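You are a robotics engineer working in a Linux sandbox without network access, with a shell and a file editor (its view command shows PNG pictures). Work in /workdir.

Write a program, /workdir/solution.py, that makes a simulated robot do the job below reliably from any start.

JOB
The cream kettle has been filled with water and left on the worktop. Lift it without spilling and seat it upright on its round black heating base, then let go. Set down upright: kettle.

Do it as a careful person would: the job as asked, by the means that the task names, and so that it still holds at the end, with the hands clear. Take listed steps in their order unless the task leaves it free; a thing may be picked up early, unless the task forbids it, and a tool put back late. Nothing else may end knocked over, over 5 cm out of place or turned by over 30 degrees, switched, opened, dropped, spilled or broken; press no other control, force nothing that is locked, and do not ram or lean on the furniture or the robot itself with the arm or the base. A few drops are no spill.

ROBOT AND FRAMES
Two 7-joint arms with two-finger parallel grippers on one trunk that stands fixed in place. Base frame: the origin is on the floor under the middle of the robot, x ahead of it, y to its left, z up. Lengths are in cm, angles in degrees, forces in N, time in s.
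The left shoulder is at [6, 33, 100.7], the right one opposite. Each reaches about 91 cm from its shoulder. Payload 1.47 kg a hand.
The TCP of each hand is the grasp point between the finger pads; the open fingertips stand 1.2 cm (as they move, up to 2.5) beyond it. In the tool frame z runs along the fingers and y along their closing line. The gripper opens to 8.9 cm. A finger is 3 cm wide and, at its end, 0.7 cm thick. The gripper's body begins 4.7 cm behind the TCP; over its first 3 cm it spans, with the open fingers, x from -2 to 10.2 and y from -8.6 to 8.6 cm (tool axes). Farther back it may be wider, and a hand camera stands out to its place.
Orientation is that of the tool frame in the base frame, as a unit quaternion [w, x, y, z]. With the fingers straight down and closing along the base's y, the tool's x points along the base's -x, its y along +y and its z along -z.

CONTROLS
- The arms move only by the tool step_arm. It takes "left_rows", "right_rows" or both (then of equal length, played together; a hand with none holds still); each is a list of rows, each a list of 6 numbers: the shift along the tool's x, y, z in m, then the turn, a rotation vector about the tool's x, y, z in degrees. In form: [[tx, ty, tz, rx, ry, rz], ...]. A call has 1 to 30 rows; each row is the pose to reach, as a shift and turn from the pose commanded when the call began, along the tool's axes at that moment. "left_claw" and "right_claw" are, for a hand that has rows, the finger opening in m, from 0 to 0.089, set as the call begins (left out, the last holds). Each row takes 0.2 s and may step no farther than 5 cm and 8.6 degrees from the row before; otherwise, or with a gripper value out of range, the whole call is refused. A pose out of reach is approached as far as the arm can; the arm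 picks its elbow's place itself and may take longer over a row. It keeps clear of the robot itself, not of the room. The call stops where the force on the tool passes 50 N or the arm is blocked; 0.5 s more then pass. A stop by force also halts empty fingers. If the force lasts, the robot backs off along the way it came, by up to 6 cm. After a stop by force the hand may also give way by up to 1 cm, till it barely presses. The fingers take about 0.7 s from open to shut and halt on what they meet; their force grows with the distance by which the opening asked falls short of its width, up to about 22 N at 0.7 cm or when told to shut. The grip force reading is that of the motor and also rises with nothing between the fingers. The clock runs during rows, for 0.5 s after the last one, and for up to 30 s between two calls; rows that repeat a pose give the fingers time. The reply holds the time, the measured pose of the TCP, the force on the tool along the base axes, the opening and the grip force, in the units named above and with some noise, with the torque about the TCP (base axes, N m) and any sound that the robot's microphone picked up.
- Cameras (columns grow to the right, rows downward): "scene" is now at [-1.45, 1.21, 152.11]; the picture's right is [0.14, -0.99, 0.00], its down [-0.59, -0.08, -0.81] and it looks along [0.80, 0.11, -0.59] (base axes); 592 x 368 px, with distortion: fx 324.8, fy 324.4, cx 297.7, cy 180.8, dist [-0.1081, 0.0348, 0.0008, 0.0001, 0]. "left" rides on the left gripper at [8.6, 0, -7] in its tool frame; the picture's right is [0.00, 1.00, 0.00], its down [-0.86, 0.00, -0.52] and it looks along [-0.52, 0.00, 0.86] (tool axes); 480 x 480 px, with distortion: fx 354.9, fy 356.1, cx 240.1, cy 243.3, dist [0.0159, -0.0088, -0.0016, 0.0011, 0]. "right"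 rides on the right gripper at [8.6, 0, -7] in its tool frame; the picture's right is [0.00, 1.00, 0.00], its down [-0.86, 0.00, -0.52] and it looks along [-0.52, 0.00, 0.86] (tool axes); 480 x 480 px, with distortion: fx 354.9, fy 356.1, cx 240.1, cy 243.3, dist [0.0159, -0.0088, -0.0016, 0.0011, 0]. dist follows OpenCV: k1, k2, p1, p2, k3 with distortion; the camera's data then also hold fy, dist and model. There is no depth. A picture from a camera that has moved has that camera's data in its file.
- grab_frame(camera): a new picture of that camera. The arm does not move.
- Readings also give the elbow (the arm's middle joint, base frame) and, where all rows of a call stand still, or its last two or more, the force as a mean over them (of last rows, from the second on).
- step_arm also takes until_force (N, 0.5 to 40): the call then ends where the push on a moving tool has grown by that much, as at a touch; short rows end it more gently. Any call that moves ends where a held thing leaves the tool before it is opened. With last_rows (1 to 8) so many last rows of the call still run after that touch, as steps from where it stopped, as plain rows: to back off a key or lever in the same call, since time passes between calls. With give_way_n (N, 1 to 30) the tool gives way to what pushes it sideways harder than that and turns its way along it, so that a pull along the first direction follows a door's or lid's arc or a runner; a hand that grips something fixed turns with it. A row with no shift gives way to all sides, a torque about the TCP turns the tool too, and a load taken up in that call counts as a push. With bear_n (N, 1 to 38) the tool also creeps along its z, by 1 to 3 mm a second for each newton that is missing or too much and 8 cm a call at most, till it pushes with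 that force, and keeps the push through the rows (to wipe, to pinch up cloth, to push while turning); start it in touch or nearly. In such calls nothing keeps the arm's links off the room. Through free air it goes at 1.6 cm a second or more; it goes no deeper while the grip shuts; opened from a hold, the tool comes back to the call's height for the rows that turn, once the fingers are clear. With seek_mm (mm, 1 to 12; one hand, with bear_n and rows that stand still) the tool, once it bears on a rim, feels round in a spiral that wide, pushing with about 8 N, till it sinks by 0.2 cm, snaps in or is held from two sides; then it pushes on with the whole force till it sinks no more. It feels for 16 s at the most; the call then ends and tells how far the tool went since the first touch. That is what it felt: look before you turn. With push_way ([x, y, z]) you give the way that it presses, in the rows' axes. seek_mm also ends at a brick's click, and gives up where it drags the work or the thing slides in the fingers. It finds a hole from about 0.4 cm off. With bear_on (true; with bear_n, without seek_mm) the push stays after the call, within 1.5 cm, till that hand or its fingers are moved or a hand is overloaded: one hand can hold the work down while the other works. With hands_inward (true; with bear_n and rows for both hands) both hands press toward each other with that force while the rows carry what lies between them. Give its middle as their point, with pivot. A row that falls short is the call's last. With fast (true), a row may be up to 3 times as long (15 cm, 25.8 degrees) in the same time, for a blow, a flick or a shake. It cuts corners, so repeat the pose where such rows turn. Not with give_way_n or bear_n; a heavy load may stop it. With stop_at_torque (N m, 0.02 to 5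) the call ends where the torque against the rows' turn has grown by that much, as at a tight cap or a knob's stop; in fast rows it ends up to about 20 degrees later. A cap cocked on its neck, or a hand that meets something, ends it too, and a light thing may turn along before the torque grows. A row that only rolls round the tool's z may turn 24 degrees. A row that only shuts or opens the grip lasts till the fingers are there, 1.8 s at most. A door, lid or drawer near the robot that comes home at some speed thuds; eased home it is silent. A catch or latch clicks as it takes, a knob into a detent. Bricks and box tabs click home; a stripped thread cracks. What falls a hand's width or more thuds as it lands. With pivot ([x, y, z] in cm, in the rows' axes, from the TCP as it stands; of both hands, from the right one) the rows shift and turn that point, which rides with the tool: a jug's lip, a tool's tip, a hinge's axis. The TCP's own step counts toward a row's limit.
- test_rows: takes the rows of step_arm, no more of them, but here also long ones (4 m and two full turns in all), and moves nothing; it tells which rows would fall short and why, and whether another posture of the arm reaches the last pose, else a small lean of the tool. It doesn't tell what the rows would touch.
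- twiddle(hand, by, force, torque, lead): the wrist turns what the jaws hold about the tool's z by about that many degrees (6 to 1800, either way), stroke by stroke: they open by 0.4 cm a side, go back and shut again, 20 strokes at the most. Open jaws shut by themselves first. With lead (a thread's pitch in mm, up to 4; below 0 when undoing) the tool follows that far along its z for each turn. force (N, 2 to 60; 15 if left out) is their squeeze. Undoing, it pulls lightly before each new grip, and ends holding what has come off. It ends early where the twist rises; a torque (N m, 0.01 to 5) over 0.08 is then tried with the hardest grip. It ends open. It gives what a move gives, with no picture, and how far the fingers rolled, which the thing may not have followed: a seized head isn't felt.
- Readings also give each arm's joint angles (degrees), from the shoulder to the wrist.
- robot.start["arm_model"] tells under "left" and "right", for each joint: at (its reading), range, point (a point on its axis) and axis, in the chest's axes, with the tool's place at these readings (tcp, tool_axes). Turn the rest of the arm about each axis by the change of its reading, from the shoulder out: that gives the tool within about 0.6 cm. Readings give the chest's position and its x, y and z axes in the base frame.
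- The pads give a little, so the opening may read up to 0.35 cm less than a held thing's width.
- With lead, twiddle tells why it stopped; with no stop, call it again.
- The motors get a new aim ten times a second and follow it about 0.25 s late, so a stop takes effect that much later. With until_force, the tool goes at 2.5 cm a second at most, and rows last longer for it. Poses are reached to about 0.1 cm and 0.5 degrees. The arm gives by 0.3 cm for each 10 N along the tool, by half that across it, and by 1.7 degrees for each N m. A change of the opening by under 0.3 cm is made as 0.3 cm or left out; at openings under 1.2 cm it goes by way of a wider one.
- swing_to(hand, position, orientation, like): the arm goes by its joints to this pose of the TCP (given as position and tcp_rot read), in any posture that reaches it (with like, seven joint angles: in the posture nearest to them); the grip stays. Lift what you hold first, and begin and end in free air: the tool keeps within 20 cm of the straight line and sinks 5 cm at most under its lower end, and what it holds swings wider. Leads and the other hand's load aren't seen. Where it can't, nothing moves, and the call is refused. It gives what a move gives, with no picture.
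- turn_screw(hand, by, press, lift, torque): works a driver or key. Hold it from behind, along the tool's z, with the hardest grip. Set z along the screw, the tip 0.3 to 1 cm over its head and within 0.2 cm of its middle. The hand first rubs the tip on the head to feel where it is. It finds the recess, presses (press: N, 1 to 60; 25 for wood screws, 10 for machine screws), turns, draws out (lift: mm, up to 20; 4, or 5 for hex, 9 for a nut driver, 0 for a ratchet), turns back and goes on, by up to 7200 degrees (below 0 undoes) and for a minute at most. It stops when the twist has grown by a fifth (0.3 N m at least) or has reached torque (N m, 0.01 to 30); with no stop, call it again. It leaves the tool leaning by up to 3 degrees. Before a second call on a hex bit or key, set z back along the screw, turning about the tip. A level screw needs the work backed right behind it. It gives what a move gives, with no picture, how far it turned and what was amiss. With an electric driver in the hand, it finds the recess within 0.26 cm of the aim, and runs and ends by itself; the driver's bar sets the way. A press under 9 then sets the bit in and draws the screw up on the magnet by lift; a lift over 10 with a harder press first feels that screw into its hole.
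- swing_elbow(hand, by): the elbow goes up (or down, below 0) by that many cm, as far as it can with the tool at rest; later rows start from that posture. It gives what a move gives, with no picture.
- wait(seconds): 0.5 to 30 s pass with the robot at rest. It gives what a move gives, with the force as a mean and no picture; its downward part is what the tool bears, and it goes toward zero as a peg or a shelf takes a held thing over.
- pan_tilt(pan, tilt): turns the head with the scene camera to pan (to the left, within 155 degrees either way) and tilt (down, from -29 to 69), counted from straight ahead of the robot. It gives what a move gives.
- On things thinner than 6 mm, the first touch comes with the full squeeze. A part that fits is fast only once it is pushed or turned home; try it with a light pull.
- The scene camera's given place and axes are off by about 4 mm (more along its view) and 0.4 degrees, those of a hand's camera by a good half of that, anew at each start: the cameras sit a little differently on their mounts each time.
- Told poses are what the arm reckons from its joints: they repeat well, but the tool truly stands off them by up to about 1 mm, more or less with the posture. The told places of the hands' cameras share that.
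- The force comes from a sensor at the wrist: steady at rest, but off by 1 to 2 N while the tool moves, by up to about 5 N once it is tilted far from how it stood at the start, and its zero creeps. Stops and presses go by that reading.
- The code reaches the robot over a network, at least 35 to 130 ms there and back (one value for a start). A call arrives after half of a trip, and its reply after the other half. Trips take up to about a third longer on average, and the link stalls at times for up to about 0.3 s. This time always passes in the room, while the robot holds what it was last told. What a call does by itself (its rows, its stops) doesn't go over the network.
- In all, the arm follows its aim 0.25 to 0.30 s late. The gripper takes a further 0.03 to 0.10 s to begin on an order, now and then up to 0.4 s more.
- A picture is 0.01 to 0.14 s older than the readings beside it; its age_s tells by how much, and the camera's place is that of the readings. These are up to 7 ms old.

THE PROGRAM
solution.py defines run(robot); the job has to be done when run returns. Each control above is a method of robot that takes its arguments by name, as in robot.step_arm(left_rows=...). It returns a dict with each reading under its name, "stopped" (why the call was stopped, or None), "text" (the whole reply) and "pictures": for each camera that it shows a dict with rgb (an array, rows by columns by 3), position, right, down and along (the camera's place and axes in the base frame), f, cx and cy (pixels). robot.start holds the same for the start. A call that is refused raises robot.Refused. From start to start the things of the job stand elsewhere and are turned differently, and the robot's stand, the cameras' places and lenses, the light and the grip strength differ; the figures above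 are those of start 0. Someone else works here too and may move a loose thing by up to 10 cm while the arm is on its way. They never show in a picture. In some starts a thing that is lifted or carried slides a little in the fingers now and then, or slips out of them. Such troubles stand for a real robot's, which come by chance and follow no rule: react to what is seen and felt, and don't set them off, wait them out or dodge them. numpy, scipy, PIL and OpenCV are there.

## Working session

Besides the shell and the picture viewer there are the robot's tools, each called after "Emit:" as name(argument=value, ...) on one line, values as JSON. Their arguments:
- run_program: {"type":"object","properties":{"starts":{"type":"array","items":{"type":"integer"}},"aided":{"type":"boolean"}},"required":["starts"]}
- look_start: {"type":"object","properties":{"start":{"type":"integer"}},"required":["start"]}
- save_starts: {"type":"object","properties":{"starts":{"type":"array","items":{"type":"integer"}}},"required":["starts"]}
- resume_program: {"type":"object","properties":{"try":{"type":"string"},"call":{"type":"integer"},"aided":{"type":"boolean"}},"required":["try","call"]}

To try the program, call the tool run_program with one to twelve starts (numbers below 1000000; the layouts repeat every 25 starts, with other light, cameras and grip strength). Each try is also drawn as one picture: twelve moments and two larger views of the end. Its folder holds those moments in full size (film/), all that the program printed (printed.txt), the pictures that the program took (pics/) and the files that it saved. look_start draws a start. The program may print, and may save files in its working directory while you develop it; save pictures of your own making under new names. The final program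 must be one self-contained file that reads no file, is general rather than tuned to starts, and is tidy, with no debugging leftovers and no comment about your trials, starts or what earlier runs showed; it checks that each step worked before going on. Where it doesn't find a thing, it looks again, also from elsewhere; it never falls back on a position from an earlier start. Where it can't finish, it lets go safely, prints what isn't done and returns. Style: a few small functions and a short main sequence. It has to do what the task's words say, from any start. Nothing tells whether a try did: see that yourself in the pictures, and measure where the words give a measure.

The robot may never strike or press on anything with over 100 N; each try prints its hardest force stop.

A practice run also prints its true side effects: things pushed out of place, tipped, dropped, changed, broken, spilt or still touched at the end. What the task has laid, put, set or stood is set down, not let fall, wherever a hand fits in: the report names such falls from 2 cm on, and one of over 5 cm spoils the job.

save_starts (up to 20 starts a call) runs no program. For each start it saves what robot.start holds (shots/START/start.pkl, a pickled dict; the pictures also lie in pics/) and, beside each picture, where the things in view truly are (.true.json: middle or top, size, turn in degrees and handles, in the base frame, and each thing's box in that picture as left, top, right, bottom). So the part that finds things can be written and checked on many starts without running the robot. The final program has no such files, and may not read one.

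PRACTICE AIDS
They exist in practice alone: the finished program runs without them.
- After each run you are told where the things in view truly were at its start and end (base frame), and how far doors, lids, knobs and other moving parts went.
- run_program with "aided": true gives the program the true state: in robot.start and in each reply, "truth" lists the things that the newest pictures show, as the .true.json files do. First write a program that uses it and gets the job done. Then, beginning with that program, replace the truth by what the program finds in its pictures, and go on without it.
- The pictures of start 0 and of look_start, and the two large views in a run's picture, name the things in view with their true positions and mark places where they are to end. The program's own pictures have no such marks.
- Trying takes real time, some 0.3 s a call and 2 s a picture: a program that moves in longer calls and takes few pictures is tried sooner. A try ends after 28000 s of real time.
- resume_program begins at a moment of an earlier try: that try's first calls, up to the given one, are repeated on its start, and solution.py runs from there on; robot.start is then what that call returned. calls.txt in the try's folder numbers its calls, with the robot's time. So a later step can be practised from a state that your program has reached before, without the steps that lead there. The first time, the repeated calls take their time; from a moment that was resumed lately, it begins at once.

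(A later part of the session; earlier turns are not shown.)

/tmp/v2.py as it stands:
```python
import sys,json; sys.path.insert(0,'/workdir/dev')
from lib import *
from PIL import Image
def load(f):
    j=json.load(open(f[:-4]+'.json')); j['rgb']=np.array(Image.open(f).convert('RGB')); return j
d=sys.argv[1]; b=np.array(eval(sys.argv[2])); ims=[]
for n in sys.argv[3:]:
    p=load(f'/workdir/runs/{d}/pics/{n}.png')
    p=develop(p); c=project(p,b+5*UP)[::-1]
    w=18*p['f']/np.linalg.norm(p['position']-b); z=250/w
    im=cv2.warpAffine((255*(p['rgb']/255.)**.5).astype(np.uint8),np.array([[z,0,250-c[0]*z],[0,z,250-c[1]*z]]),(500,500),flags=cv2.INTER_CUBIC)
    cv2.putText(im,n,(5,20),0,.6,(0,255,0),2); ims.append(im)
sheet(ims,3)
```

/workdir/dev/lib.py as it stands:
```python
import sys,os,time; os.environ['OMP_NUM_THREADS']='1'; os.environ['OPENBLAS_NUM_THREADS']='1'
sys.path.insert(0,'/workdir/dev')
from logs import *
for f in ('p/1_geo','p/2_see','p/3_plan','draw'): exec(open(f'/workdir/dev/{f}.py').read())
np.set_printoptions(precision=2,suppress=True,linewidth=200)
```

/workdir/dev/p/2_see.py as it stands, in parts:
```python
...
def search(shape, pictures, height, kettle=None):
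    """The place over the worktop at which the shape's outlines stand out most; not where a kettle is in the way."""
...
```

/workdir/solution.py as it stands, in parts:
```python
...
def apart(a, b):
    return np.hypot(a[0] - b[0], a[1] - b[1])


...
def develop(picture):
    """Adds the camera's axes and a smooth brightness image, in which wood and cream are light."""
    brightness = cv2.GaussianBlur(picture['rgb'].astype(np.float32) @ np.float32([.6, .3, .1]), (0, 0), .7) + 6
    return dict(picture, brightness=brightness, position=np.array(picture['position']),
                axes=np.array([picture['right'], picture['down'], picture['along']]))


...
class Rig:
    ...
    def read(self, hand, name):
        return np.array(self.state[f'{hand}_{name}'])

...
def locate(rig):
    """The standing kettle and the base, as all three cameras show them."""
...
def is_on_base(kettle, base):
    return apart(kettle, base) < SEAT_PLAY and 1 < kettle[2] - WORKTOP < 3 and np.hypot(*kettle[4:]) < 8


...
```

Emit:
run_program(starts=[312,313,314,315,316,317,318,319,320,321,322,323])

```text
start 312: the program ran to its end; ended at 75 s after 42 calls; force stops 0; side effects: none; picture: runs/029_start312/film.png
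truly, at the start (base frame, cm): kettle middle [59.1, 23.6, 100.8], turned -116.0 degrees; kettle base middle [98.2, -0.4, 92.1], turned -133.0 degrees; kettle lid middle [60.4, 26.1, 110.9], turned to -0.0 degrees (shut 0.0, open 82.0); kettle switch middle [49.4, 25.7, 93.2], turned to -0.0 degrees (shut 0.0, open 14.0)
truly, at the end (base frame, cm): kettle middle [96.0, -2.0, 102.4], turned -148.0 degrees; kettle base middle [98.2, -0.4, 92.1], turned -133.0 degrees; folded tea towel middle [88.0, 28.0, 91.8], turned -84.0 degrees; kettle switch middle [88.8, 5.0, 94.8], turned to 0.0 degrees (shut 0.0, open 14.0); washing-up liquid middle [99.0, 43.0, 102.2], turned -75.0 degrees; kettle lid middle [98.4, -0.6, 112.5], turned to -0.0 degrees (shut 0.0, open 82.0); kettle base plug middle [107.8, 10.0, 107.0], turned -90.0 degrees
truly, parts that move: kettle lid turns from 0 (shut) to 82 (open) degrees: -0 at the start, -0 to -0 on the way, -0 at the end; kettle switch turns from 0 (shut) to 14 (open) degrees: -0 at the start, -0 to -0 on the way, 0 at the end
Done: the kettle is seated on its base.

start 313: the program ran to its end; ended at 138 s after 69 calls; force stops 0; side effects: none; picture: runs/029_start313/film.png
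truly, at the start (base frame, cm): kettle middle [61.8, 27.0, 100.8], turned 87.0 degrees; kettle base middle [86.2, -8.2, 92.1], turned -55.0 degrees; kettle lid middle [61.6, 24.2, 110.9], turned to -0.0 degrees (shut 0.0, open 82.0)
truly, at the end (base frame, cm): kettle middle [84.5, -6.2, 102.4], turned 127.0 degrees; kettle base middle [86.2, -8.3, 92.1], turned -55.0 degrees; kettle lid middle [86.2, -8.5, 112.5], turned to -0.0 degrees (shut 0.0, open 82.0)
truly, parts that move: kettle lid turns from 0 (shut) to 82 (open) degrees: -0 at the start, -0 to -0 on the way, -0 at the end; kettle switch turns from 0 (shut) to 14 (open) degrees: -0 at the start, -0 to -0 on the way, 0 at the end
Done: the kettle is seated on its base.

start 314: the program ran to its end; ended at 117 s after 59 calls; force stops 0; side effects: none; picture: runs/029_start314/film.png
truly, at the start (base frame, cm): kettle middle [59.0, 29.9, 100.8], turned 58.0 degrees; kettle base middle [98.2, 4.6, 92.1], turned -64.0 degrees; kettle lid middle [57.4, 27.5, 110.9], turned to -0.0 degrees (shut 0.0, open 82.0)
truly, at the end (base frame, cm): kettle middle [96.1, 6.7, 102.4], turned 143.0 degrees; kettle base middle [98.2, 4.6, 92.1], turned -64.0 degrees; kettle lid middle [98.3, 5.0, 112.5], turned to -0.0 degrees (shut 0.0, open 82.0); kettle base plug middle [107.8, 15.0, 107.0], turned -90.0 degrees; folded tea towel middle [88.0, 33.0, 91.8], turned -84.0 degrees
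truly, parts that move: kettle lid turns from 0 (shut) to 82 (open) degrees: -0 at the start, -0 to -0 on the way, -0 at the end; kettle switch turns from 0 (shut) to 14 (open) degrees: -0 at the start, -0 to -0 on the way, 0 at the end
Done: the kettle is seated on its base.

start 315: the program ran to its end; ended at 120 s after 61 calls; force stops 0; side effects: none; picture: runs/029_start315/film.png
truly, at the start (base frame, cm): kettle middle [57.2, 35.8, 100.8], turned -145.0 degrees; kettle base middle [98.2, 4.6, 92.1], turned 32.0 degrees; kettle lid middle [59.5, 37.4, 110.9], turned to -0.0 degrees (shut 0.0, open 82.0); kettle switch middle [49.7, 42.3, 93.2], turned to -0.0 degrees (shut 0.0, open 14.0)
truly, at the end (base frame, cm): kettle middle [95.7, 6.1, 102.4], turned 151.0 degrees; kettle base middle [98.2, 4.6, 92.1], turned 32.0 degrees; kettle lid middle [98.1, 4.7, 112.5], turned to -0.0 degrees (shut 0.0, open 82.0); kettle base cord middle [97.3, 16.7, 96.7]
truly, parts that move: kettle lid turns from 0 (shut) to 82 (open) degrees: -0 at the start, -0 to -0 on the way, -0 at the end; kettle switch turns from 0 (shut) to 14 (open) degrees: -0 at the start, -0 to -0 on the way, 0 at the end
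Done: the kettle is seated on its base.

start 316: the program ran to its end; ended at 128 s after 60 calls; force stops 0; side effects: none; picture: runs/029_start316/film.png
truly, at the start (base frame, cm): kettle middle [57.8, 25.5, 100.8], turned -119.0 degrees; kettle base middle [98.2, -0.4, 92.1], turned 162.0 degrees; kettle lid middle [59.2, 27.9, 110.9], turned to -0.0 degrees (shut 0.0, open 82.0); kettle switch middle [48.2, 28.1, 93.2], turned to -0.0 degrees (shut 0.0, open 14.0)
truly, at the end (base frame, cm): kettle middle [95.3, -1.9, 102.8], turned -148.0 degrees; kettle base middle [98.3, -0.3, 92.1], turned 163.0 degrees; folded tea towel middle [88.0, 28.0, 91.8], turned -84.0 degrees; kettle lid middle [96.7, -0.4, 113.0], turned to -0.0 degrees (shut 0.0, open 82.0); kettle switch middle [88.8, 5.0, 94.5], turned to 0.0 degrees (shut 0.0, open 14.0); washing-up liquid middle [99.0, 43.0, 102.2], turned -75.0 degrees; kettle base plug middle [107.8, 10.0, 107.0], turned -90.0 degrees
truly, parts that move: kettle lid turns from 0 (shut) to 82 (open) degrees: -0 at the start, -0 to -0 on the way, -0 at the end; kettle switch turns from 0 (shut) to 14 (open) degrees: -0 at the start, -0 to -0 on the way, 0 at the end
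The kettle is centred on its base, but stands 0.6 cm high: it may not be fully seated.

start 317: the program ran to its end; ended at 126 s after 59 calls; force stops 0; side effects: none; picture: runs/029_start317/film.png
truly, at the start (base frame, cm): kettle middle [62.1, 3.7, 100.8], turned 13.0 degrees; kettle base middle [88.0, -12.9, 92.1], turned -4.0 degrees; kettle lid middle [59.3, 3.1, 110.9], turned to -0.0 degrees (shut 0.0, open 82.0); kettle switch middle [66.6, -5.1, 93.2], turned to -0.0 degrees (shut 0.0, open 14.0)
truly, at the end (base frame, cm): kettle middle [86.3, -10.6, 102.4], turned 131.0 degrees; kettle base middle [88.0, -12.9, 92.1], turned -4.0 degrees; kettle lid middle [88.1, -12.7, 112.5], turned to -0.0 degrees (shut 0.0, open 82.0)
truly, parts that move: kettle lid turns from 0 (shut) to 82 (open) degrees: -0 at the start, -0 to -0 on the way, -0 at the end; kettle switch turns from 0 (shut) to 14 (open) degrees: -0 at the start, -0 to -0 on the way, 0 at the end
Done: the kettle is seated on its base.

start 318: the program ran to its end; ended at 112 s after 59 calls; force stops 0; side effects: none; picture: runs/029_start318/film.png
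truly, at the start (base frame, cm): kettle middle [58.3, 13.8, 100.8], turned -66.0 degrees; kettle base middle [98.2, -5.4, 92.1], turned -124.0 degrees; kettle lid middle [57.2, 16.4, 110.9], turned to -0.0 degrees (shut 0.0, open 82.0); kettle switch middle [50.5, 7.7, 93.2], turned to -0.0 degrees (shut 0.0, open 14.0)
truly, at the end (base frame, cm): kettle middle [95.6, -6.7, 102.4], turned -151.0 degrees; kettle base middle [98.2, -5.4, 92.1], turned -124.0 degrees; folded tea towel middle [88.0, 23.0, 91.8], turned -84.0 degrees; washing-up liquid middle [99.0, 38.0, 102.2], turned -75.0 degrees; kettle switch middle [88.9, 0.6, 94.8], turned to 0.0 degrees (shut 0.0, open 14.0); kettle lid middle [98.1, -5.4, 112.5], turned to -0.0 degrees (shut 0.0, open 82.0); kettle base plug middle [107.8, 5.0, 107.0], turned -90.0 degrees
truly, parts that move: kettle lid turns from 0 (shut) to 82 (open) degrees: -0 at the start, -0 to -0 on the way, -0 at the end; kettle switch turns from 0 (shut) to 14 (open) degrees: -0 at the start, -0 to -0 on the way, 0 at the end
Done: the kettle is seated on its base.

start 319: the program ran to its end; ended at 74 s after 42 calls; force stops 0; side effects: none; picture: runs/029_start319/film.png
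truly, at the start (base frame, cm): kettle middle [63.4, 8.7, 100.8], turned -92.0 degrees; kettle base middle [98.2, -5.4, 92.1], turned 26.0 degrees; kettle lid middle [63.5, 11.5, 110.9], turned to -0.0 degrees (shut 0.0, open 82.0); kettle switch middle [53.7, 6.6, 93.2], turned to -0.0 degrees (shut 0.0, open 14.0)
truly, at the end (base frame, cm): kettle middle [95.8, -6.9, 102.4], turned -151.0 degrees; kettle base middle [98.2, -5.4, 92.1], turned 26.0 degrees; folded tea towel middle [88.0, 23.0, 91.8], turned -84.0 degrees; washing-up liquid middle [99.0, 38.0, 102.2], turned -75.0 degrees; kettle switch middle [89.0, 0.4, 94.8], turned to 0.0 degrees (shut 0.0, open 14.0); kettle base cord middle [97.9, 7.4, 96.4]; kettle lid middle [98.3, -5.6, 112.5], turned to -0.0 degrees (shut 0.0, open 82.0); kettle base plug middle [107.8, 5.0, 107.0], turned -90.0 degrees
truly, parts that move: kettle lid turns from 0 (shut) to 82 (open) degrees: -0 at the start, -0 to -0 on the way, -0 at the end; kettle switch turns from 0 (shut) to 14 (open) degrees: -0 at the start, -0 to -0 on the way, 0 at the end
Done: the kettle is seated on its base.

start 320: the program ran to its end; ended at 75 s after 42 calls; force stops 0; side effects: none; picture: runs/029_start320/film.png
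truly, at the start (base frame, cm): kettle middle [61.4, 21.4, 100.8], turned 116.0 degrees; kettle base middle [82.7, -10.2, 92.1], turned 13.0 degrees; kettle lid middle [62.6, 18.9, 110.9], turned to -0.0 degrees (shut 0.0, open 82.0); kettle switch middle [69.0, 27.8, 93.2], turned to -0.0 degrees (shut 0.0, open 14.0)
truly, at the end (base frame, cm): kettle middle [81.1, -8.0, 102.4], turned 130.0 degrees; kettle base middle [82.7, -10.2, 92.1], turned 13.0 degrees; kettle lid middle [82.8, -10.2, 112.5], turned to -0.0 degrees (shut 0.0, open 82.0)
truly, parts that move: kettle lid turns from 0 (shut) to 82 (open) degrees: -0 at the start, -0 to -0 on the way, -0 at the end; kettle switch turns from 0 (shut) to 14 (open) degrees: -0 at the start, -0 to -0 on the way, 0 at the end
Done: the kettle is seated on its base.

start 321: the program ran to its end; ended at 128 s after 61 calls; force stops 0; side effects: none; picture: runs/029_start321/film.png
truly, at the start (base frame, cm): kettle middle [60.5, 25.8, 100.8], turned 88.0 degrees; kettle base middle [77.5, -18.9, 92.1], turned -89.0 degrees; kettle lid middle [60.4, 23.0, 110.9], turned to -0.0 degrees (shut 0.0, open 82.0)
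truly, at the end (base frame, cm): kettle middle [76.2, -16.7, 102.4], turned 124.0 degrees; kettle base middle [77.6, -18.9, 92.1], turned -90.0 degrees; kettle lid middle [77.8, -19.0, 112.5], turned to -0.0 degrees (shut 0.0, open 82.0)
truly, parts that move: kettle lid turns from 0 (shut) to 82 (open) degrees: -0 at the start, -0 to -0 on the way, -0 at the end; kettle switch turns from 0 (shut) to 14 (open) degrees: -0 at the start, -0 to -0 on the way, 0 at the end
Done: the kettle is seated on its base.

start 322: the program ran to its end; ended at 212 s after 122 calls; force stops 0; side effects: none; picture: runs/029_start322/film.png
truly, at the start (base frame, cm): kettle middle [60.2, 17.6, 100.8], turned -146.0 degrees; kettle base middle [100.1, -4.7, 92.1], turned -41.0 degrees; kettle lid middle [62.5, 19.1, 110.9], turned to -0.0 degrees (shut 0.0, open 82.0); kettle switch middle [52.8, 24.3, 93.2], turned to -0.0 degrees (shut 0.0, open 14.0)
truly, at the end (base frame, cm): kettle middle [97.3, -5.1, 103.5], turned -154.0 degrees; kettle base middle [100.0, -3.4, 92.1], turned -45.0 degrees; folded tea towel middle [88.0, 23.0, 91.8], turned -84.0 degrees; washing-up liquid middle [99.0, 38.0, 102.2], turned -75.0 degrees; kettle switch middle [90.7, 2.7, 96.3], turned to 0.0 degrees (shut 0.0, open 14.0); kettle lid middle [100.2, -4.3, 113.5], turned to -0.0 degrees (shut 0.0, open 82.0); kettle base plug middle [107.8, 5.0, 107.0], turned -90.0 degrees; kettle base cord middle [98.4, 0.7, 95.4]
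truly, parts that move: kettle lid turns from 0 (shut) to 82 (open) degrees: -0 at the start, -0 to -0 on the way, -0 at the end; kettle switch turns from 0 (shut) to 14 (open) degrees: -0 at the start, -0 to -0 on the way, 0 at the end
Setback: the kettle is not in the middle of its base.
Setback: no arm can turn the handle.
The kettle is centred on its base, but stands 1.1 cm high: it may not be fully seated.

start 323: the program ran to its end; ended at 128 s after 61 calls; force stops 0; side effects: none; picture: runs/029_start323/film.png
truly, at the start (base frame, cm): kettle middle [57.8, 31.4, 100.8], turned -14.0 degrees; kettle base middle [70.8, -5.0, 92.1], turned -93.0 degrees; kettle switch middle [57.8, 21.5, 93.2], turned to -0.0 degrees (shut 0.0, open 14.0); kettle lid middle [55.1, 32.2, 110.9], turned to -0.0 degrees (shut 0.0, open 82.0)
truly, at the end (base frame, cm): kettle middle [69.1, -2.7, 102.4], turned 130.0 degrees; kettle base middle [70.8, -5.0, 92.1], turned -93.0 degrees; kettle lid middle [70.9, -4.9, 112.5], turned to -0.0 degrees (shut 0.0, open 82.0); kettle switch middle [74.9, 5.4, 94.8], turned to 0.0 degrees (shut 0.0, open 14.0)
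truly, parts that move: kettle switch turns from 0 (shut) to 14 (open) degrees: -0 at the start, -0 to -0 on the way, 0 at the end; kettle lid turns from 0 (shut) to 82 (open) degrees: -0 at the start, -0 to -0 on the way, -0 at the end
Done: the kettle is seated on its base.
```

Emit:
run_program(starts=[324,325,326,327,328,329,330,331,332,333,334,335])

```text
start 324: the program ran to its end; ended at 117 s after 59 calls; force stops 0; side effects: none; picture: runs/030_start324/film.png
truly, at the start (base frame, cm): kettle middle [62.1, 19.8, 100.8], turned -51.0 degrees; kettle base middle [77.5, -8.0, 92.1], turned -102.0 degrees; kettle lid middle [60.4, 22.1, 110.9], turned to -0.0 degrees (shut 0.0, open 82.0); kettle switch middle [56.1, 11.9, 93.2], turned to -0.0 degrees (shut 0.0, open 14.0)
truly, at the end (base frame, cm): kettle middle [75.6, -10.0, 102.4], turned -140.0 degrees; kettle base middle [77.5, -8.0, 92.1], turned -102.0 degrees; kettle lid middle [77.8, -8.2, 112.5], turned to -0.0 degrees (shut 0.0, open 82.0); kettle switch middle [67.6, -4.1, 94.8], turned to 0.0 degrees (shut 0.0, open 14.0); folded tea towel middle [88.0, 28.0, 91.8], turned -84.0 degrees
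truly, parts that move: kettle lid turns from 0 (shut) to 82 (open) degrees: -0 at the start, -0 to -0 on the way, -0 at the end; kettle switch turns from 0 (shut) to 14 (open) degrees: -0 at the start, -0 to -0 on the way, 0 at the end
Done: the kettle is seated on its base.

start 325: the program ran to its end; ended at 77 s after 42 calls; force stops 0; side effects: none; picture: runs/030_start325/film.png
truly, at the start (base frame, cm): kettle middle [62.5, 33.0, 100.8], turned -117.0 degrees; kettle base middle [98.8, 0.8, 92.1], turned -85.0 degrees; kettle switch middle [52.8, 35.3, 93.2], turned to -0.0 degrees (shut 0.0, open 14.0)
truly, at the end (base frame, cm): kettle middle [95.7, -1.1, 103.1], turned -148.0 degrees; kettle base middle [98.8, 0.8, 92.1], turned -85.0 degrees; folded tea towel middle [88.0, 28.0, 91.8], turned -84.0 degrees; kettle switch middle [88.6, 5.9, 95.5], turned to 0.0 degrees (shut 0.0, open 14.0); washing-up liquid middle [99.0, 43.0, 102.2], turned -75.0 degrees; kettle lid middle [98.1, 0.4, 113.2], turned to -0.0 degrees (shut 0.0, open 82.0); kettle base cord middle [97.1, 8.6, 97.7]; kettle base plug middle [107.8, 10.0, 107.0], turned -90.0 degrees
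truly, parts that move: kettle switch turns from 0 (shut) to 14 (open) degrees: -0 at the start, -0 to -0 on the way, 0 at the end; kettle lid turns from 0 (shut) to 82 (open) degrees: -0 at the start, -0 to -0 on the way, -0 at the end
The kettle is centred on its base, but stands 0.7 cm high: it may not be fully seated.

start 326: the program ran to its end; ended at 111 s after 60 calls; force stops 0; side effects: none; picture: runs/030_start326/film.png
truly, at the start (base frame, cm): kettle middle [63.3, 28.6, 100.8], turned -67.0 degrees; kettle base middle [96.8, -6.2, 92.7], turned 141.0 degrees; kettle lid middle [62.3, 31.2, 110.9], turned to -0.0 degrees (shut 0.0, open 82.0); kettle switch middle [55.4, 22.6, 93.2], turned to -0.0 degrees (shut 0.0, open 14.0)
truly, at the end (base frame, cm): kettle middle [94.3, -8.9, 102.9], turned -153.0 degrees; kettle base middle [96.4, -6.3, 92.8], turned 142.0 degrees; folded tea towel middle [88.0, 23.0, 91.8], turned -84.0 degrees; kettle switch middle [87.5, -0.9, 96.2], turned to -0.0 degrees (shut 0.0, open 14.0); washing-up liquid middle [99.0, 38.0, 102.2], turned -75.0 degrees; kettle lid middle [97.2, -8.4, 113.0], turned to -0.0 degrees (shut 0.0, open 82.0); kettle base plug middle [107.8, 5.0, 107.0], turned -90.0 degrees
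truly, parts that move: kettle lid turns from 0 (shut) to 82 (open) degrees: -0 at the start, -0 to -0 on the way, -0 at the end; kettle switch turns from 0 (shut) to 14 (open) degrees: -0 at the start, -0 to -0 on the way, -0 at the end
Done: the kettle is seated on its base.

start 327: the program ran to its end; ended at 128 s after 60 calls; force stops 0; side effects: none; picture: runs/030_start327/film.png
truly, at the start (base frame, cm): kettle middle [65.6, 31.7, 100.8], turned 78.0 degrees; kettle base middle [98.2, -0.4, 92.1], turned 162.0 degrees; kettle lid middle [65.0, 28.9, 110.9], turned to -0.0 degrees (shut 0.0, open 82.0)
truly, at the end (base frame, cm): kettle middle [94.8, 1.6, 102.7], turned 147.0 degrees; kettle base middle [98.4, -0.7, 92.1], turned 163.0 degrees; kettle lid middle [96.2, 0.2, 113.0], turned to -0.0 degrees (shut 0.0, open 82.0)
truly, parts that move: kettle lid turns from 0 (shut) to 82 (open) degrees: -0 at the start, -0 to -0 on the way, -0 at the end; kettle switch turns from 0 (shut) to 14 (open) degrees: -0 at the start, -0 to -0 on the way, 0 at the end
The kettle is centred on its base, but stands 0.7 cm high: it may not be fully seated.

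start 328: the program ran to its end; ended at 118 s after 59 calls; force stops 0; side effects: none; picture: runs/030_start328/film.png
truly, at the start (base frame, cm): kettle middle [58.5, 23.5, 100.8], turned 38.0 degrees; kettle base middle [98.1, 4.6, 92.1], turned -108.0 degrees; kettle lid middle [56.2, 21.9, 110.9], turned to -0.0 degrees (shut 0.0, open 82.0); kettle switch middle [66.3, 17.4, 93.2], turned to -0.0 degrees (shut 0.0, open 14.0)
truly, at the end (base frame, cm): kettle middle [95.4, 6.0, 102.4], turned 151.0 degrees; kettle base middle [98.1, 4.6, 92.1], turned -108.0 degrees; kettle lid middle [97.8, 4.6, 112.5], turned to -0.0 degrees (shut 0.0, open 82.0)
truly, parts that move: kettle lid turns from 0 (shut) to 82 (open) degrees: -0 at the start, -0 to -0 on the way, -0 at the end; kettle switch turns from 0 (shut) to 14 (open) degrees: -0 at the start, -0 to -0 on the way, 0 at the end
Done: the kettle is seated on its base.

start 329: the program ran to its end; ended at 125 s after 60 calls; force stops 0; side effects: none; picture: runs/030_start329/film.png
truly, at the start (base frame, cm): kettle middle [63.0, 14.3, 100.8], turned -160.0 degrees; kettle base middle [87.7, -16.7, 92.1], turned -84.0 degrees; kettle lid middle [65.7, 15.2, 110.9], turned to -0.0 degrees (shut 0.0, open 82.0); kettle switch middle [57.5, 22.6, 93.2], turned to -0.0 degrees (shut 0.0, open 14.0)
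truly, at the end (base frame, cm): kettle middle [85.6, -18.1, 102.4], turned -145.0 degrees; kettle base middle [87.7, -16.7, 92.1], turned -84.0 degrees; kettle lid middle [87.9, -16.6, 112.5], turned to -0.0 degrees (shut 0.0, open 82.0); kettle switch middle [78.1, -11.6, 94.8], turned to 0.0 degrees (shut 0.0, open 14.0); folded tea towel middle [93.0, 28.0, 91.8], turned -84.0 degrees
truly, parts that move: kettle lid turns from 0 (shut) to 82 (open) degrees: -0 at the start, -0 to -0 on the way, -0 at the end; kettle switch turns from 0 (shut) to 14 (open) degrees: -0 at the start, -0 to -0 on the way, 0 at the end
Done: the kettle is seated on its base.

start 330: the program ran to its end; ended at 112 s after 59 calls; force stops 0; side effects: none; picture: runs/030_start330/film.png
truly, at the start (base frame, cm): kettle middle [60.5, 10.1, 100.8], turned -38.0 degrees; kettle base middle [98.2, -5.4, 92.1], turned 2.0 degrees; kettle lid middle [58.3, 11.8, 110.9], turned to -0.0 degrees (shut 0.0, open 82.0); kettle switch middle [56.5, 1.0, 93.2], turned to -0.0 degrees (shut 0.0, open 14.0)
truly, at the end (base frame, cm): kettle middle [95.5, -6.7, 102.4], turned -152.0 degrees; kettle base middle [98.2, -5.4, 92.1], turned 2.0 degrees; folded tea towel middle [88.0, 23.0, 91.8], turned -84.0 degrees; washing-up liquid middle [99.0, 38.0, 102.2], turned -75.0 degrees; kettle switch middle [88.8, 0.7, 94.8], turned to 0.0 degrees (shut 0.0, open 14.0); kettle lid middle [98.0, -5.4, 112.5], turned to -0.0 degrees (shut 0.0, open 82.0); kettle base cord middle [100.4, 9.0, 95.5]; kettle base plug middle [107.8, 5.0, 107.0], turned -90.0 degrees
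truly, parts that move: kettle lid turns from 0 (shut) to 82 (open) degrees: -0 at the start, -0 to -0 on the way, -0 at the end; kettle switch turns from 0 (shut) to 14 (open) degrees: -0 at the start, -0 to -0 on the way, 0 at the end
Done: the kettle is seated on its base.

start 331: the program ran to its end; ended at 135 s after 60 calls; force stops 0; side effects: none; picture: runs/030_start331/film.png
truly, at the start (base frame, cm): kettle middle [61.8, 8.9, 100.8], turned 18.0 degrees; kettle base middle [89.8, -17.2, 92.1], turned -102.0 degrees; kettle lid middle [59.1, 8.2, 110.9], turned to -0.0 degrees (shut 0.0, open 82.0); kettle switch middle [67.0, 0.5, 93.2], turned to -0.0 degrees (shut 0.0, open 14.0)
truly, at the end (base frame, cm): kettle middle [87.3, -18.8, 102.4], turned -149.0 degrees; kettle base middle [89.8, -17.2, 92.1], turned -102.0 degrees; folded tea towel middle [88.0, 28.0, 91.8], turned -84.0 degrees; kettle lid middle [89.7, -17.4, 112.5], turned to -0.0 degrees (shut 0.0, open 82.0); kettle switch middle [80.3, -11.7, 94.8], turned to 0.0 degrees (shut 0.0, open 14.0); kettle base plug middle [107.8, 10.0, 107.0], turned -90.0 degrees; kettle base cord middle [103.5, -4.2, 96.5]
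truly, parts that move: kettle lid turns from 0 (shut) to 82 (open) degrees: -0 at the start, -0 to -0 on the way, -0 at the end; kettle switch turns from 0 (shut) to 14 (open) degrees: -0 at the start, -0 to -0 on the way, 0 at the end
Done: the kettle is seated on its base.

start 332: the program ran to its end; ended at 73 s after 44 calls; force stops 0; side effects: none; picture: runs/030_start332/film.png
truly, at the start (base frame, cm): kettle middle [65.0, -13.9, 100.8], turned -101.0 degrees; kettle base middle [93.2, -21.5, 92.1], turned 0.0 degrees; kettle switch middle [55.1, -14.4, 93.2], turned to -0.0 degrees (shut 0.0, open 14.0); kettle lid middle [65.6, -11.1, 110.9], turned to -0.0 degrees (shut 0.0, open 82.0)
truly, at the end (base frame, cm): kettle middle [90.7, -22.8, 102.4], turned -163.0 degrees; kettle base middle [93.3, -21.5, 92.1], turned 1.0 degrees; kettle lid middle [93.4, -22.0, 112.5], turned to -0.0 degrees (shut 0.0, open 82.0); folded tea towel middle [93.0, 23.0, 91.8], turned -84.0 degrees; kettle switch middle [85.6, -14.2, 94.8], turned to 0.0 degrees (shut 0.0, open 14.0); kettle base cord middle [101.2, -1.4, 95.6]; kettle base plug middle [112.8, 5.0, 107.0], turned -90.0 degrees
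truly, parts that move: kettle switch turns from 0 (shut) to 14 (open) degrees: -0 at the start, -0 to -0 on the way, 0 at the end; kettle lid turns from 0 (shut) to 82 (open) degrees: -0 at the start, -0 to -0 on the way, -0 at the end
Done: the kettle is seated on its base.

start 333: the program ran to its end; ended at 70 s after 42 calls; force stops 0; side effects: none; picture: runs/030_start333/film.png
truly, at the start (base frame, cm): kettle middle [60.2, 15.1, 100.8], turned -86.0 degrees; kettle base middle [80.7, -7.8, 92.1], turned -94.0 degrees; kettle lid middle [60.1, 17.9, 110.9], turned to -0.0 degrees (shut 0.0, open 82.0); kettle switch middle [50.7, 12.1, 93.2], turned to -0.0 degrees (shut 0.0, open 14.0)
truly, at the end (base frame, cm): kettle middle [78.5, -10.0, 102.4], turned -140.0 degrees; kettle base middle [80.7, -7.8, 92.1], turned -94.0 degrees; kettle lid middle [80.7, -8.2, 112.5], turned to -0.0 degrees (shut 0.0, open 82.0); kettle switch middle [70.5, -4.1, 94.8], turned to 0.0 degrees (shut 0.0, open 14.0); folded tea towel middle [88.0, 28.0, 91.8], turned -84.0 degrees
truly, parts that move: kettle lid turns from 0 (shut) to 82 (open) degrees: -0 at the start, -0 to -0 on the way, -0 at the end; kettle switch turns from 0 (shut) to 14 (open) degrees: -0 at the start, -0 to -0 on the way, 0 at the end
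Done: the kettle is seated on its base.

start 334: the program ran to its end; ended at 120 s after 60 calls; force stops 0; side effects: none; picture: runs/030_start334/film.png
truly, at the start (base frame, cm): kettle middle [61.8, 37.7, 100.8], turned -143.0 degrees; kettle base middle [98.2, 4.6, 92.1], turned -139.0 degrees; kettle switch middle [54.1, 44.0, 93.2], turned to -0.0 degrees (shut 0.0, open 14.0)
truly, at the end (base frame, cm): kettle middle [95.9, 6.3, 102.4], turned 143.0 degrees; kettle base middle [98.2, 4.6, 92.1], turned -139.0 degrees; kettle lid middle [98.1, 4.6, 112.5], turned to -0.0 degrees (shut 0.0, open 82.0); kettle base plug middle [107.8, 15.0, 107.0], turned -90.0 degrees
truly, parts that move: kettle switch turns from 0 (shut) to 14 (open) degrees: -0 at the start, -0 to -0 on the way, 0 at the end; kettle lid turns from 0 (shut) to 82 (open) degrees: -0 at the start, -0 to -0 on the way, -0 at the end
Done: the kettle is seated on its base.

start 335: the program ran to its end; ended at 117 s after 59 calls; force stops 0; side effects: none; picture: runs/030_start335/film.png
truly, at the start (base frame, cm): kettle middle [59.3, 21.0, 100.8], turned -175.0 degrees; kettle base middle [98.2, 4.6, 92.1], turned 41.0 degrees
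truly, at the end (base frame, cm): kettle middle [96.0, 6.3, 102.4], turned 151.0 degrees; kettle base middle [98.2, 4.6, 92.1], turned 41.0 degrees; kettle lid middle [98.4, 4.9, 112.5], turned to -0.0 degrees (shut 0.0, open 82.0); kettle base cord middle [96.6, 15.6, 97.1]
truly, parts that move: kettle lid turns from 0 (shut) to 82 (open) degrees: -0 at the start, -0 to -0 on the way, -0 at the end; kettle switch turns from 0 (shut) to 14 (open) degrees: -0 at the start, -0 to -0 on the way, 0 at the end
Done: the kettle is seated on its base.
```

Emit:
run_program(starts=[336])

```text
start 336: the program ran to its end; ended at 126 s after 59 calls; force stops 0; side effects: none; picture: runs/031_start336/film.png
truly, at the start (base frame, cm): kettle middle [62.3, 14.8, 100.8], turned -47.0 degrees; kettle base middle [98.1, -0.4, 92.1], turned -88.0 degrees; kettle switch middle [56.8, 6.5, 93.2], turned to -0.0 degrees (shut 0.0, open 14.0); kettle lid middle [60.5, 16.9, 110.9], turned to -0.0 degrees (shut 0.0, open 82.0)
truly, at the end (base frame, cm): kettle middle [95.9, -1.8, 102.4], turned -148.0 degrees; kettle base middle [98.1, -0.4, 92.1], turned -88.0 degrees; folded tea towel middle [88.0, 28.0, 91.8], turned -84.0 degrees; kettle switch middle [88.7, 5.1, 94.8], turned to 0.0 degrees (shut 0.0, open 14.0); washing-up liquid middle [99.0, 43.0, 102.2], turned -75.0 degrees; kettle lid middle [98.3, -0.4, 112.5], turned to -0.0 degrees (shut 0.0, open 82.0); kettle base plug middle [107.8, 10.0, 107.0], turned -90.0 degrees
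truly, parts that move: kettle switch turns from 0 (shut) to 14 (open) degrees: -0 at the start, -0 to -0 on the way, 0 at the end; kettle lid turns from 0 (shut) to 82 (open) degrees: -0 at the start, -0 to -0 on the way, -0 at the end
Done: the kettle is seated on its base.
```

View /workdir/runs/029_start322/film.png

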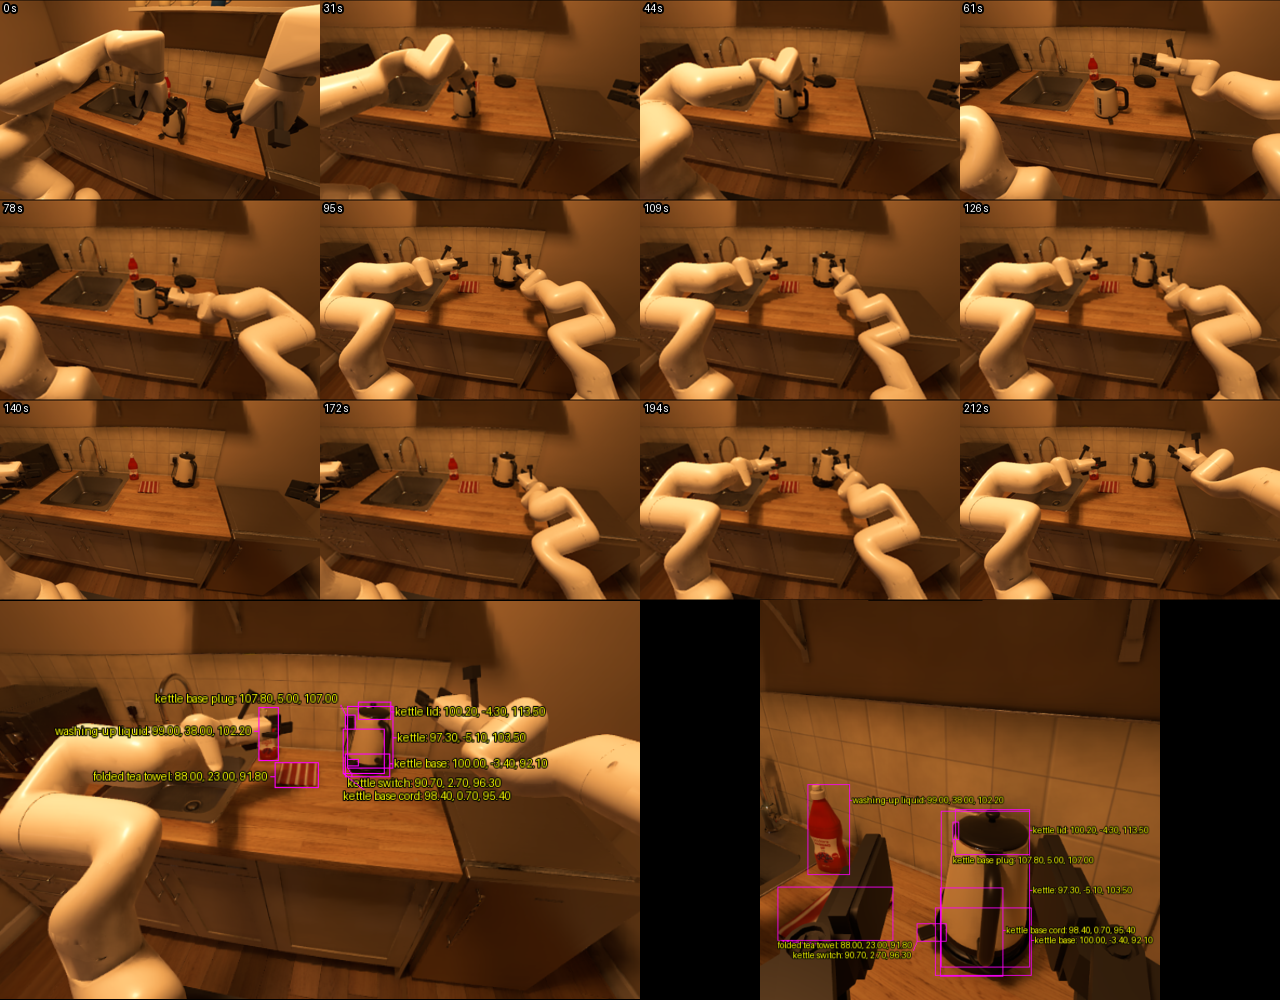

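```bash
cd /workdir && for r in 029_start322 029_start313 030_start332; do echo $r; awk 'NR>34{printf "%s:%s:%s ", $1,$2,substr($4,1,4)}' runs/$r/calls.txt; echo; done; ls runs/029_start322/pics | grep png | tr '\n' ' '; ls runs/030_start326/pics | grep png | tr '\n' ' '; ls runs/029_start313/pics | grep png | tr '\n' ' '
```

```text
029_start322
35:75.0:step 36:77.7:step 37:78.5:step 38:80.3:step 39:83.0:step 40:84.6:step 41:86.2:step 42:88.6:step 43:90.0:step 44:91.5:step 45:95.0:step 46:95.0:grab 47:95.1:grab 48:99.1:step 49:101.5:step 50:102.3:step 51:103.2:step 52:103.2:grab 53:103.3:grab 54:103.4:grab 55:106.3:step 56:107.2:step 57:108.9:step 58:109.8:step 59:110.6:step 60:110.6:grab 61:110.7:grab 62:110.8:grab 63:114.1:step 64:114.9:step 65:116.9:step 66:117.7:step 67:118.5:step 68:118.6:grab 69:118.7:grab 70:118.8:grab 71:123.5:step 72:126.2:step 73:128.8:step 74:128.8:grab 75:128.9:grab 76:129.0:grab 77:132.9:step 78:134.6:step 79:136.9:swin 80:139.2:swin 81:140.3:pan_ 82:140.3:grab 83:140.4:grab 84:140.5:grab 85:155.9:pan_ 86:156.0:grab 87:156.1:grab 88:156.2:grab 89:160.6:swin 90:162.2:step 91:162.2:grab 92:162.3:grab 93:162.4:grab 94:171.7:step 95:171.8:grab 96:171.8:grab 97:171.9:grab 98:175.6:step 99:178.5:step 100:179.3:step 101:181.2:step 102:182.4:step 103:183.9:step 104:184.7:step 105:186.6:step 106:188.2:step 107:189.8:step 108:193.8:step 109:193.9:grab 110:194.0:grab 111:198.6:step 112:201.4:step 113:202.2:step 114:202.2:grab 115:202.3:grab 116:202.4:grab 117:206.2:step 118:208.7:step 119:211.3:step 120:211.4:grab 121:211.5:grab 122:211.6:grab 
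029_start313
35:86.6:step 36:89.6:step 37:90.4:step 38:92.5:step 39:95.2:step 40:96.9:step 41:99.2:step 42:101.9:step 43:103.5:step 44:105.8:step 45:107.7:step 46:107.8:grab 47:108.0:grab 48:112.1:step 49:115.6:step 50:116.5:step 51:117.4:step 52:117.5:grab 53:117.8:grab 54:117.9:grab 55:121.2:step 56:122.5:step 57:124.5:step 58:125.4:step 59:126.3:step 60:127.2:step 61:127.3:grab 62:127.5:grab 63:127.6:grab 64:132.1:step 65:134.9:step 66:137.6:step 67:137.7:grab 68:137.9:grab 69:138.0:grab 
030_start332
35:62.7:step 36:62.8:grab 37:62.9:grab 38:63.0:grab 39:67.8:step 40:70.4:step 41:73.1:step 42:73.2:grab 43:73.3:grab 44:73.4:grab 
000_left.png 000_right.png 000_scene.png 007_scene.png 008_left.png 009_right.png 015_scene.png 016_left.png 017_right.png 029_scene.png 030_left.png 031_right.png 035_scene.png 036_left.png 037_right.png 040_scene.png 041_left.png 042_right.png 058_left.png 059_scene.png 065_scene.png 066_left.png 067_right.png 074_scene.png 075_left.png 076_right.png 083_scene.png 084_left.png 085_right.png 090_scene.png 091_left.png 092_right.png 099_scene.png 100_left.png 101_right.png 104_scene.png 105_left.png 106_right.png 109_scene.png 110_left.png 111_right.png 114_scene.png 115_left.png 116_right.png 130_left.png 131_scene.png 135_scene.png 136_left.png 137_right.png 141_scene.png 142_left.png 143_right.png 000_left.png 000_right.png 000_scene.png 007_scene.png 008_left.png 009_right.png 015_scene.png 016_left.png 017_right.png 029_scene.png 030_left.png 031_right.png 035_scene.png 036_left.png 037_right.png 040_scene.png 041_left.png 042_right.png 057_left.png 058_scene.png 064_scene.png 065_left.png 066_right.png 071_scene.png 072_left.png 073_right.png 000_left.png 000_right.png 000_scene.png 007_scene.png 008_left.png 009_right.png 015_scene.png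 016_left.png 017_right.png 029_scene.png 030_left.png 031_right.png 035_scene.png 036_left.png 037_right.png 040_scene.png 041_left.png 042_right.png 058_right.png 059_scene.png 065_scene.png 066_left.png 067_right.png 075_scene.png 076_left.png 077_right.png 082_scene.png 083_left.png 084_right.png 
```

```bash
cd /workdir && cat > dev/replay.py <<'E'
import sys,json,glob,re
from PIL import Image
exec(open('/workdir/solution.py').read())
def load(f):
    j=json.load(open(f[:-4]+'.json')); j['rgb']=np.array(Image.open(f).convert('RGB')); return develop(j)
class R:
    def look(s,*c): return s.p
for d in sys.argv[1:]:
    fs=sorted(glob.glob(f'/workdir/runs/{d}/pics/*.png')); print(d)
    for a,b,c in zip(fs[3:],fs[4:],fs[5:]):
        if ('scene' in a[-10:],'left' in b[-10:],'right' in c[-10:])==(True,)*3 and int(a[-13:-10])>40:
            r=R(); r.p=[load(x) for x in (a,b,c)]
            try: k,bb=locate(r); print(' ',a[-13:-10],'k',k.round(1),'b',bb[:3].round(1),'off',(k-bb)[:3].round(2),round(apart(k,bb),2),is_on_base(k,bb))
            except Setback as e: print(' ',a[-13:-10],e)
E
python dev/replay.py 029_start322 029_start313 030_start326 030_start327 029_start316; python /tmp/v2.py 030_start326 '[96.5,-6.3,91.]' 030_left 031_right 057_left 065_left 072_left 073_right
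```

```text
029_start322
  065 k [ 9.940e+01 -4.500e+00  9.370e+01  2.093e+02  2.000e-01  3.900e+00] b [100.1  -3.9  91. ] off [-0.74 -0.61  2.75] 0.96 False
  074 k [ 99.3  -4.1  93.7 209.4   0.8   3.5] b [100.   -3.6  91. ] off [-0.74 -0.49  2.69] 0.89 False
  083 k [ 99.3  -3.3  93.6 209.7   2.1   2.5] b [100.1  -3.2  91. ] off [-0.76 -0.16  2.64] 0.77 True
  090 k [ 99.3  -3.6  93.7 209.2   1.9   2.3] b [100.1  -3.3  90.9] off [-0.81 -0.3   2.71] 0.86 False
  099 k [ 99.5  -3.8  93.6 209.    1.8   2.2] b [100.3  -3.4  90.9] off [-0.78 -0.33  2.67] 0.85 False
  104 k [ 99.5  -3.8  93.6 209.    1.9   2.2] b [100.3  -3.4  90.9] off [-0.77 -0.33  2.67] 0.84 False
  109 k [ 99.5  -3.5  93.6 209.4   2.3   2.6] b [100.4  -3.3  90.9] off [-0.93 -0.18  2.65] 0.94 False
  114 k [ 99.5  -3.8  93.6 208.8   1.9   2.1] b [100.2  -3.4  91. ] off [-0.63 -0.37  2.67] 0.73 True
  135 k [ 99.8  -3.2  93.7 207.4   1.5   1.5] b [100.1  -3.   91. ] off [-0.31 -0.14  2.71] 0.34 True
  141 k [ 99.7  -3.4  93.7 206.2   1.8   1.9] b [100.1  -3.2  91. ] off [-0.4  -0.13  2.7 ] 0.42 True
029_start313
  065 k [ 85.5  -8.8  93.2 127.5   3.3   1.1] b [86.4 -8.4 91. ] off [-0.95 -0.47  2.18] 1.06 False
  075 k [ 86.3  -8.9  92.9 127.    1.2   0.7] b [86.5 -8.3 91. ] off [-0.12 -0.58  1.94] 0.59 True
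  082 k [ 8.630e+01 -8.800e+00  9.270e+01  1.266e+02 -4.000e-01 -1.000e-01] b [86.3 -8.3 91. ] off [ 0.04 -0.44  1.68] 0.44 True
030_start326
  064 k [ 96.8  -5.6  93.1 208.5   0.4  -0.9] b [96.4 -5.6 91. ] off [ 0.42 -0.    2.06] 0.42 True
  071 k [ 96.7  -6.3  92.8 207.7   3.8   2.6] b [96.7 -5.7 91. ] off [ 0.08 -0.55  1.76] 0.55 True
030_start327
  065 k [ 9.730e+01 -3.000e-01  9.330e+01  1.472e+02  1.000e-01  2.600e+00] b [97.9 -0.6 91. ] off [-0.59  0.37  2.35] 0.69 True
  072 k [ 97.5  -0.4  93.3 146.3  -1.8  -4.3] b [98.  -0.7 91. ] off [-0.51  0.29  2.27] 0.59 True
029_start316
  065 k [ 9.860e+01 -3.000e-01  9.310e+01  2.114e+02  1.000e-01 -1.900e+00] b [98.3 -0.3 91. ] off [ 0.34 -0.02  2.11] 0.34 True
  072 k [ 98.5  -0.3  93.2 212.   -0.3  -5.2] b [98.1 -0.3 91. ] off [ 0.38 -0.04  2.14] 0.39 True
```

View /tmp/z.png

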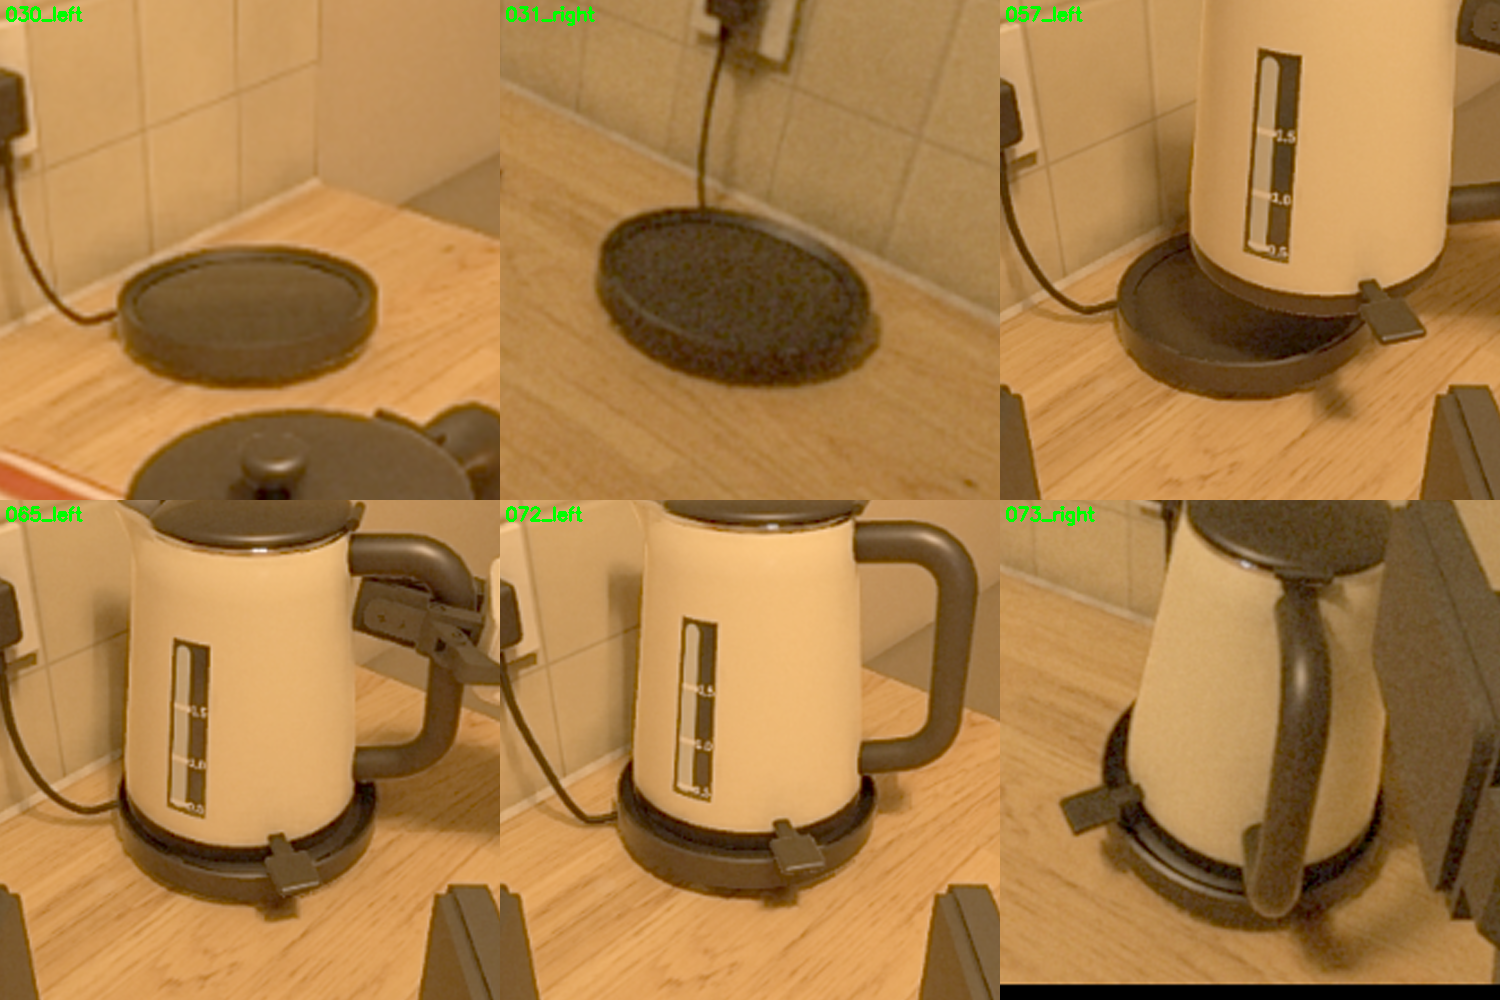

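```bash
cd /workdir && python - <<'E'
import glob,re,numpy as np
rows=[]
for f in sorted(glob.glob('runs/0*/trace.txt')):
    s=int(re.search(r'start(\d+)',f).group(1)); 
    if s%25 in (0,1,2,16,22): continue
    for l in open(f):
        m=re.match(r'\s+SEE (\S*seat\S*|locate\S*) k (\[.*?\]) b (\[.*?\]) sup (\[.*?\]) off (\[.*?\])',l)
        if m:
            k,b,su,o=[eval(m.group(i)) for i in (2,3,4,5)]
            if min(su)>.58 and o[2]>1: rows.append((round(float(np.hypot(*o[:2])),2),o[2],round(float(np.hypot(*k[4:])),1),'held' if 'seat' in m.group(1) else 'free',f[5:-10]))
rows.sort()
print(len(rows))
for r in rows[-32:]: print(r)
print('high:',[r for r in rows if r[1]>1.8 and r[0]<.8])
E
grep -n -i "rim\|play\|inner" dev/base.py dev/calib.py dev/p_v1/1_geo.py | head
```

```text
136
(0.3, 1.55, 0.1, 'free', '018_start59')
(0.3, 1.56, 0.2, 'free', '022_start5008')
(0.3, 1.61, 0.8, 'held', '018_start58')
(0.3, 1.78, 0.6, 'held', '022_start11009')
(0.31, 1.55, 0.7, 'held', '020_start103')
(0.31, 1.62, 0.5, 'free', '018_start57')
(0.31, 1.65, 0.9, 'held', '021_start128')
(0.31, 1.73, 0.4, 'free', '022_start3012')
(0.32, 1.66, 0.2, 'free', '024_start218')
(0.32, 1.68, 0.6, 'held', '021_start129')
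(0.33, 1.53, 0.2, 'free', '021_start143')
(0.34, 1.65, 0.4, 'free', '020_start113')
(0.37, 1.52, 1.1, 'held', '018_start61')
(0.37, 1.55, 0.1, 'free', '021_start133')
(0.37, 1.55, 0.4, 'free', '023_start157')
(0.38, 1.67, 0.6, 'held', '021_start133')
(0.41, 1.63, 0.4, 'free', '018_start63')
(0.42, 1.57, 0.3, 'free', '021_start128')
(0.43, 1.47, 0.5, 'held', '019_start86')
(0.43, 1.66, 0.4, 'free', '025_start209')
(0.44, 1.64, 0.9, 'held', '018_start59')
(0.45, 1.47, 0.0, 'free', '019_start86')
(0.45, 1.68, 0.5, 'held', '025_start209')
(0.46, 2.03, 3.7, 'held', '022_start5008')
(0.49, 1.57, 0.1, 'free', '022_start10005')
(0.51, 1.83, 3.0, 'held', '022_start10005')
(0.56, 1.85, 2.0, 'held', '018_start63')
(0.57, 1.54, 0.9, 'held', '021_start144')
(0.65, 2.03, 3.2, 'held', '024_start218')
(1.5, 2.19, 0.4, 'held', '021_start137')
(2.25, 2.11, 3.0, 'held', '021_start128')
(3.01, 2.12, 2.1, 'held', '021_start133')
high: [(0.18, 1.84, 0.5, 'held', '021_start142'), (0.24, 1.81, 0.3, 'free', '022_start11009'), (0.46, 2.03, 3.7, 'held', '022_start5008'), (0.51, 1.83, 3.0, 'held', '022_start10005'), (0.56, 1.85, 2.0, 'held', '018_start63'), (0.65, 2.03, 3.2, 'held', '024_start218')]
dev/p_v1/1_geo.py:19:SEAT_HEIGHT, SEAT_PLAY = 1.6, .8
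```

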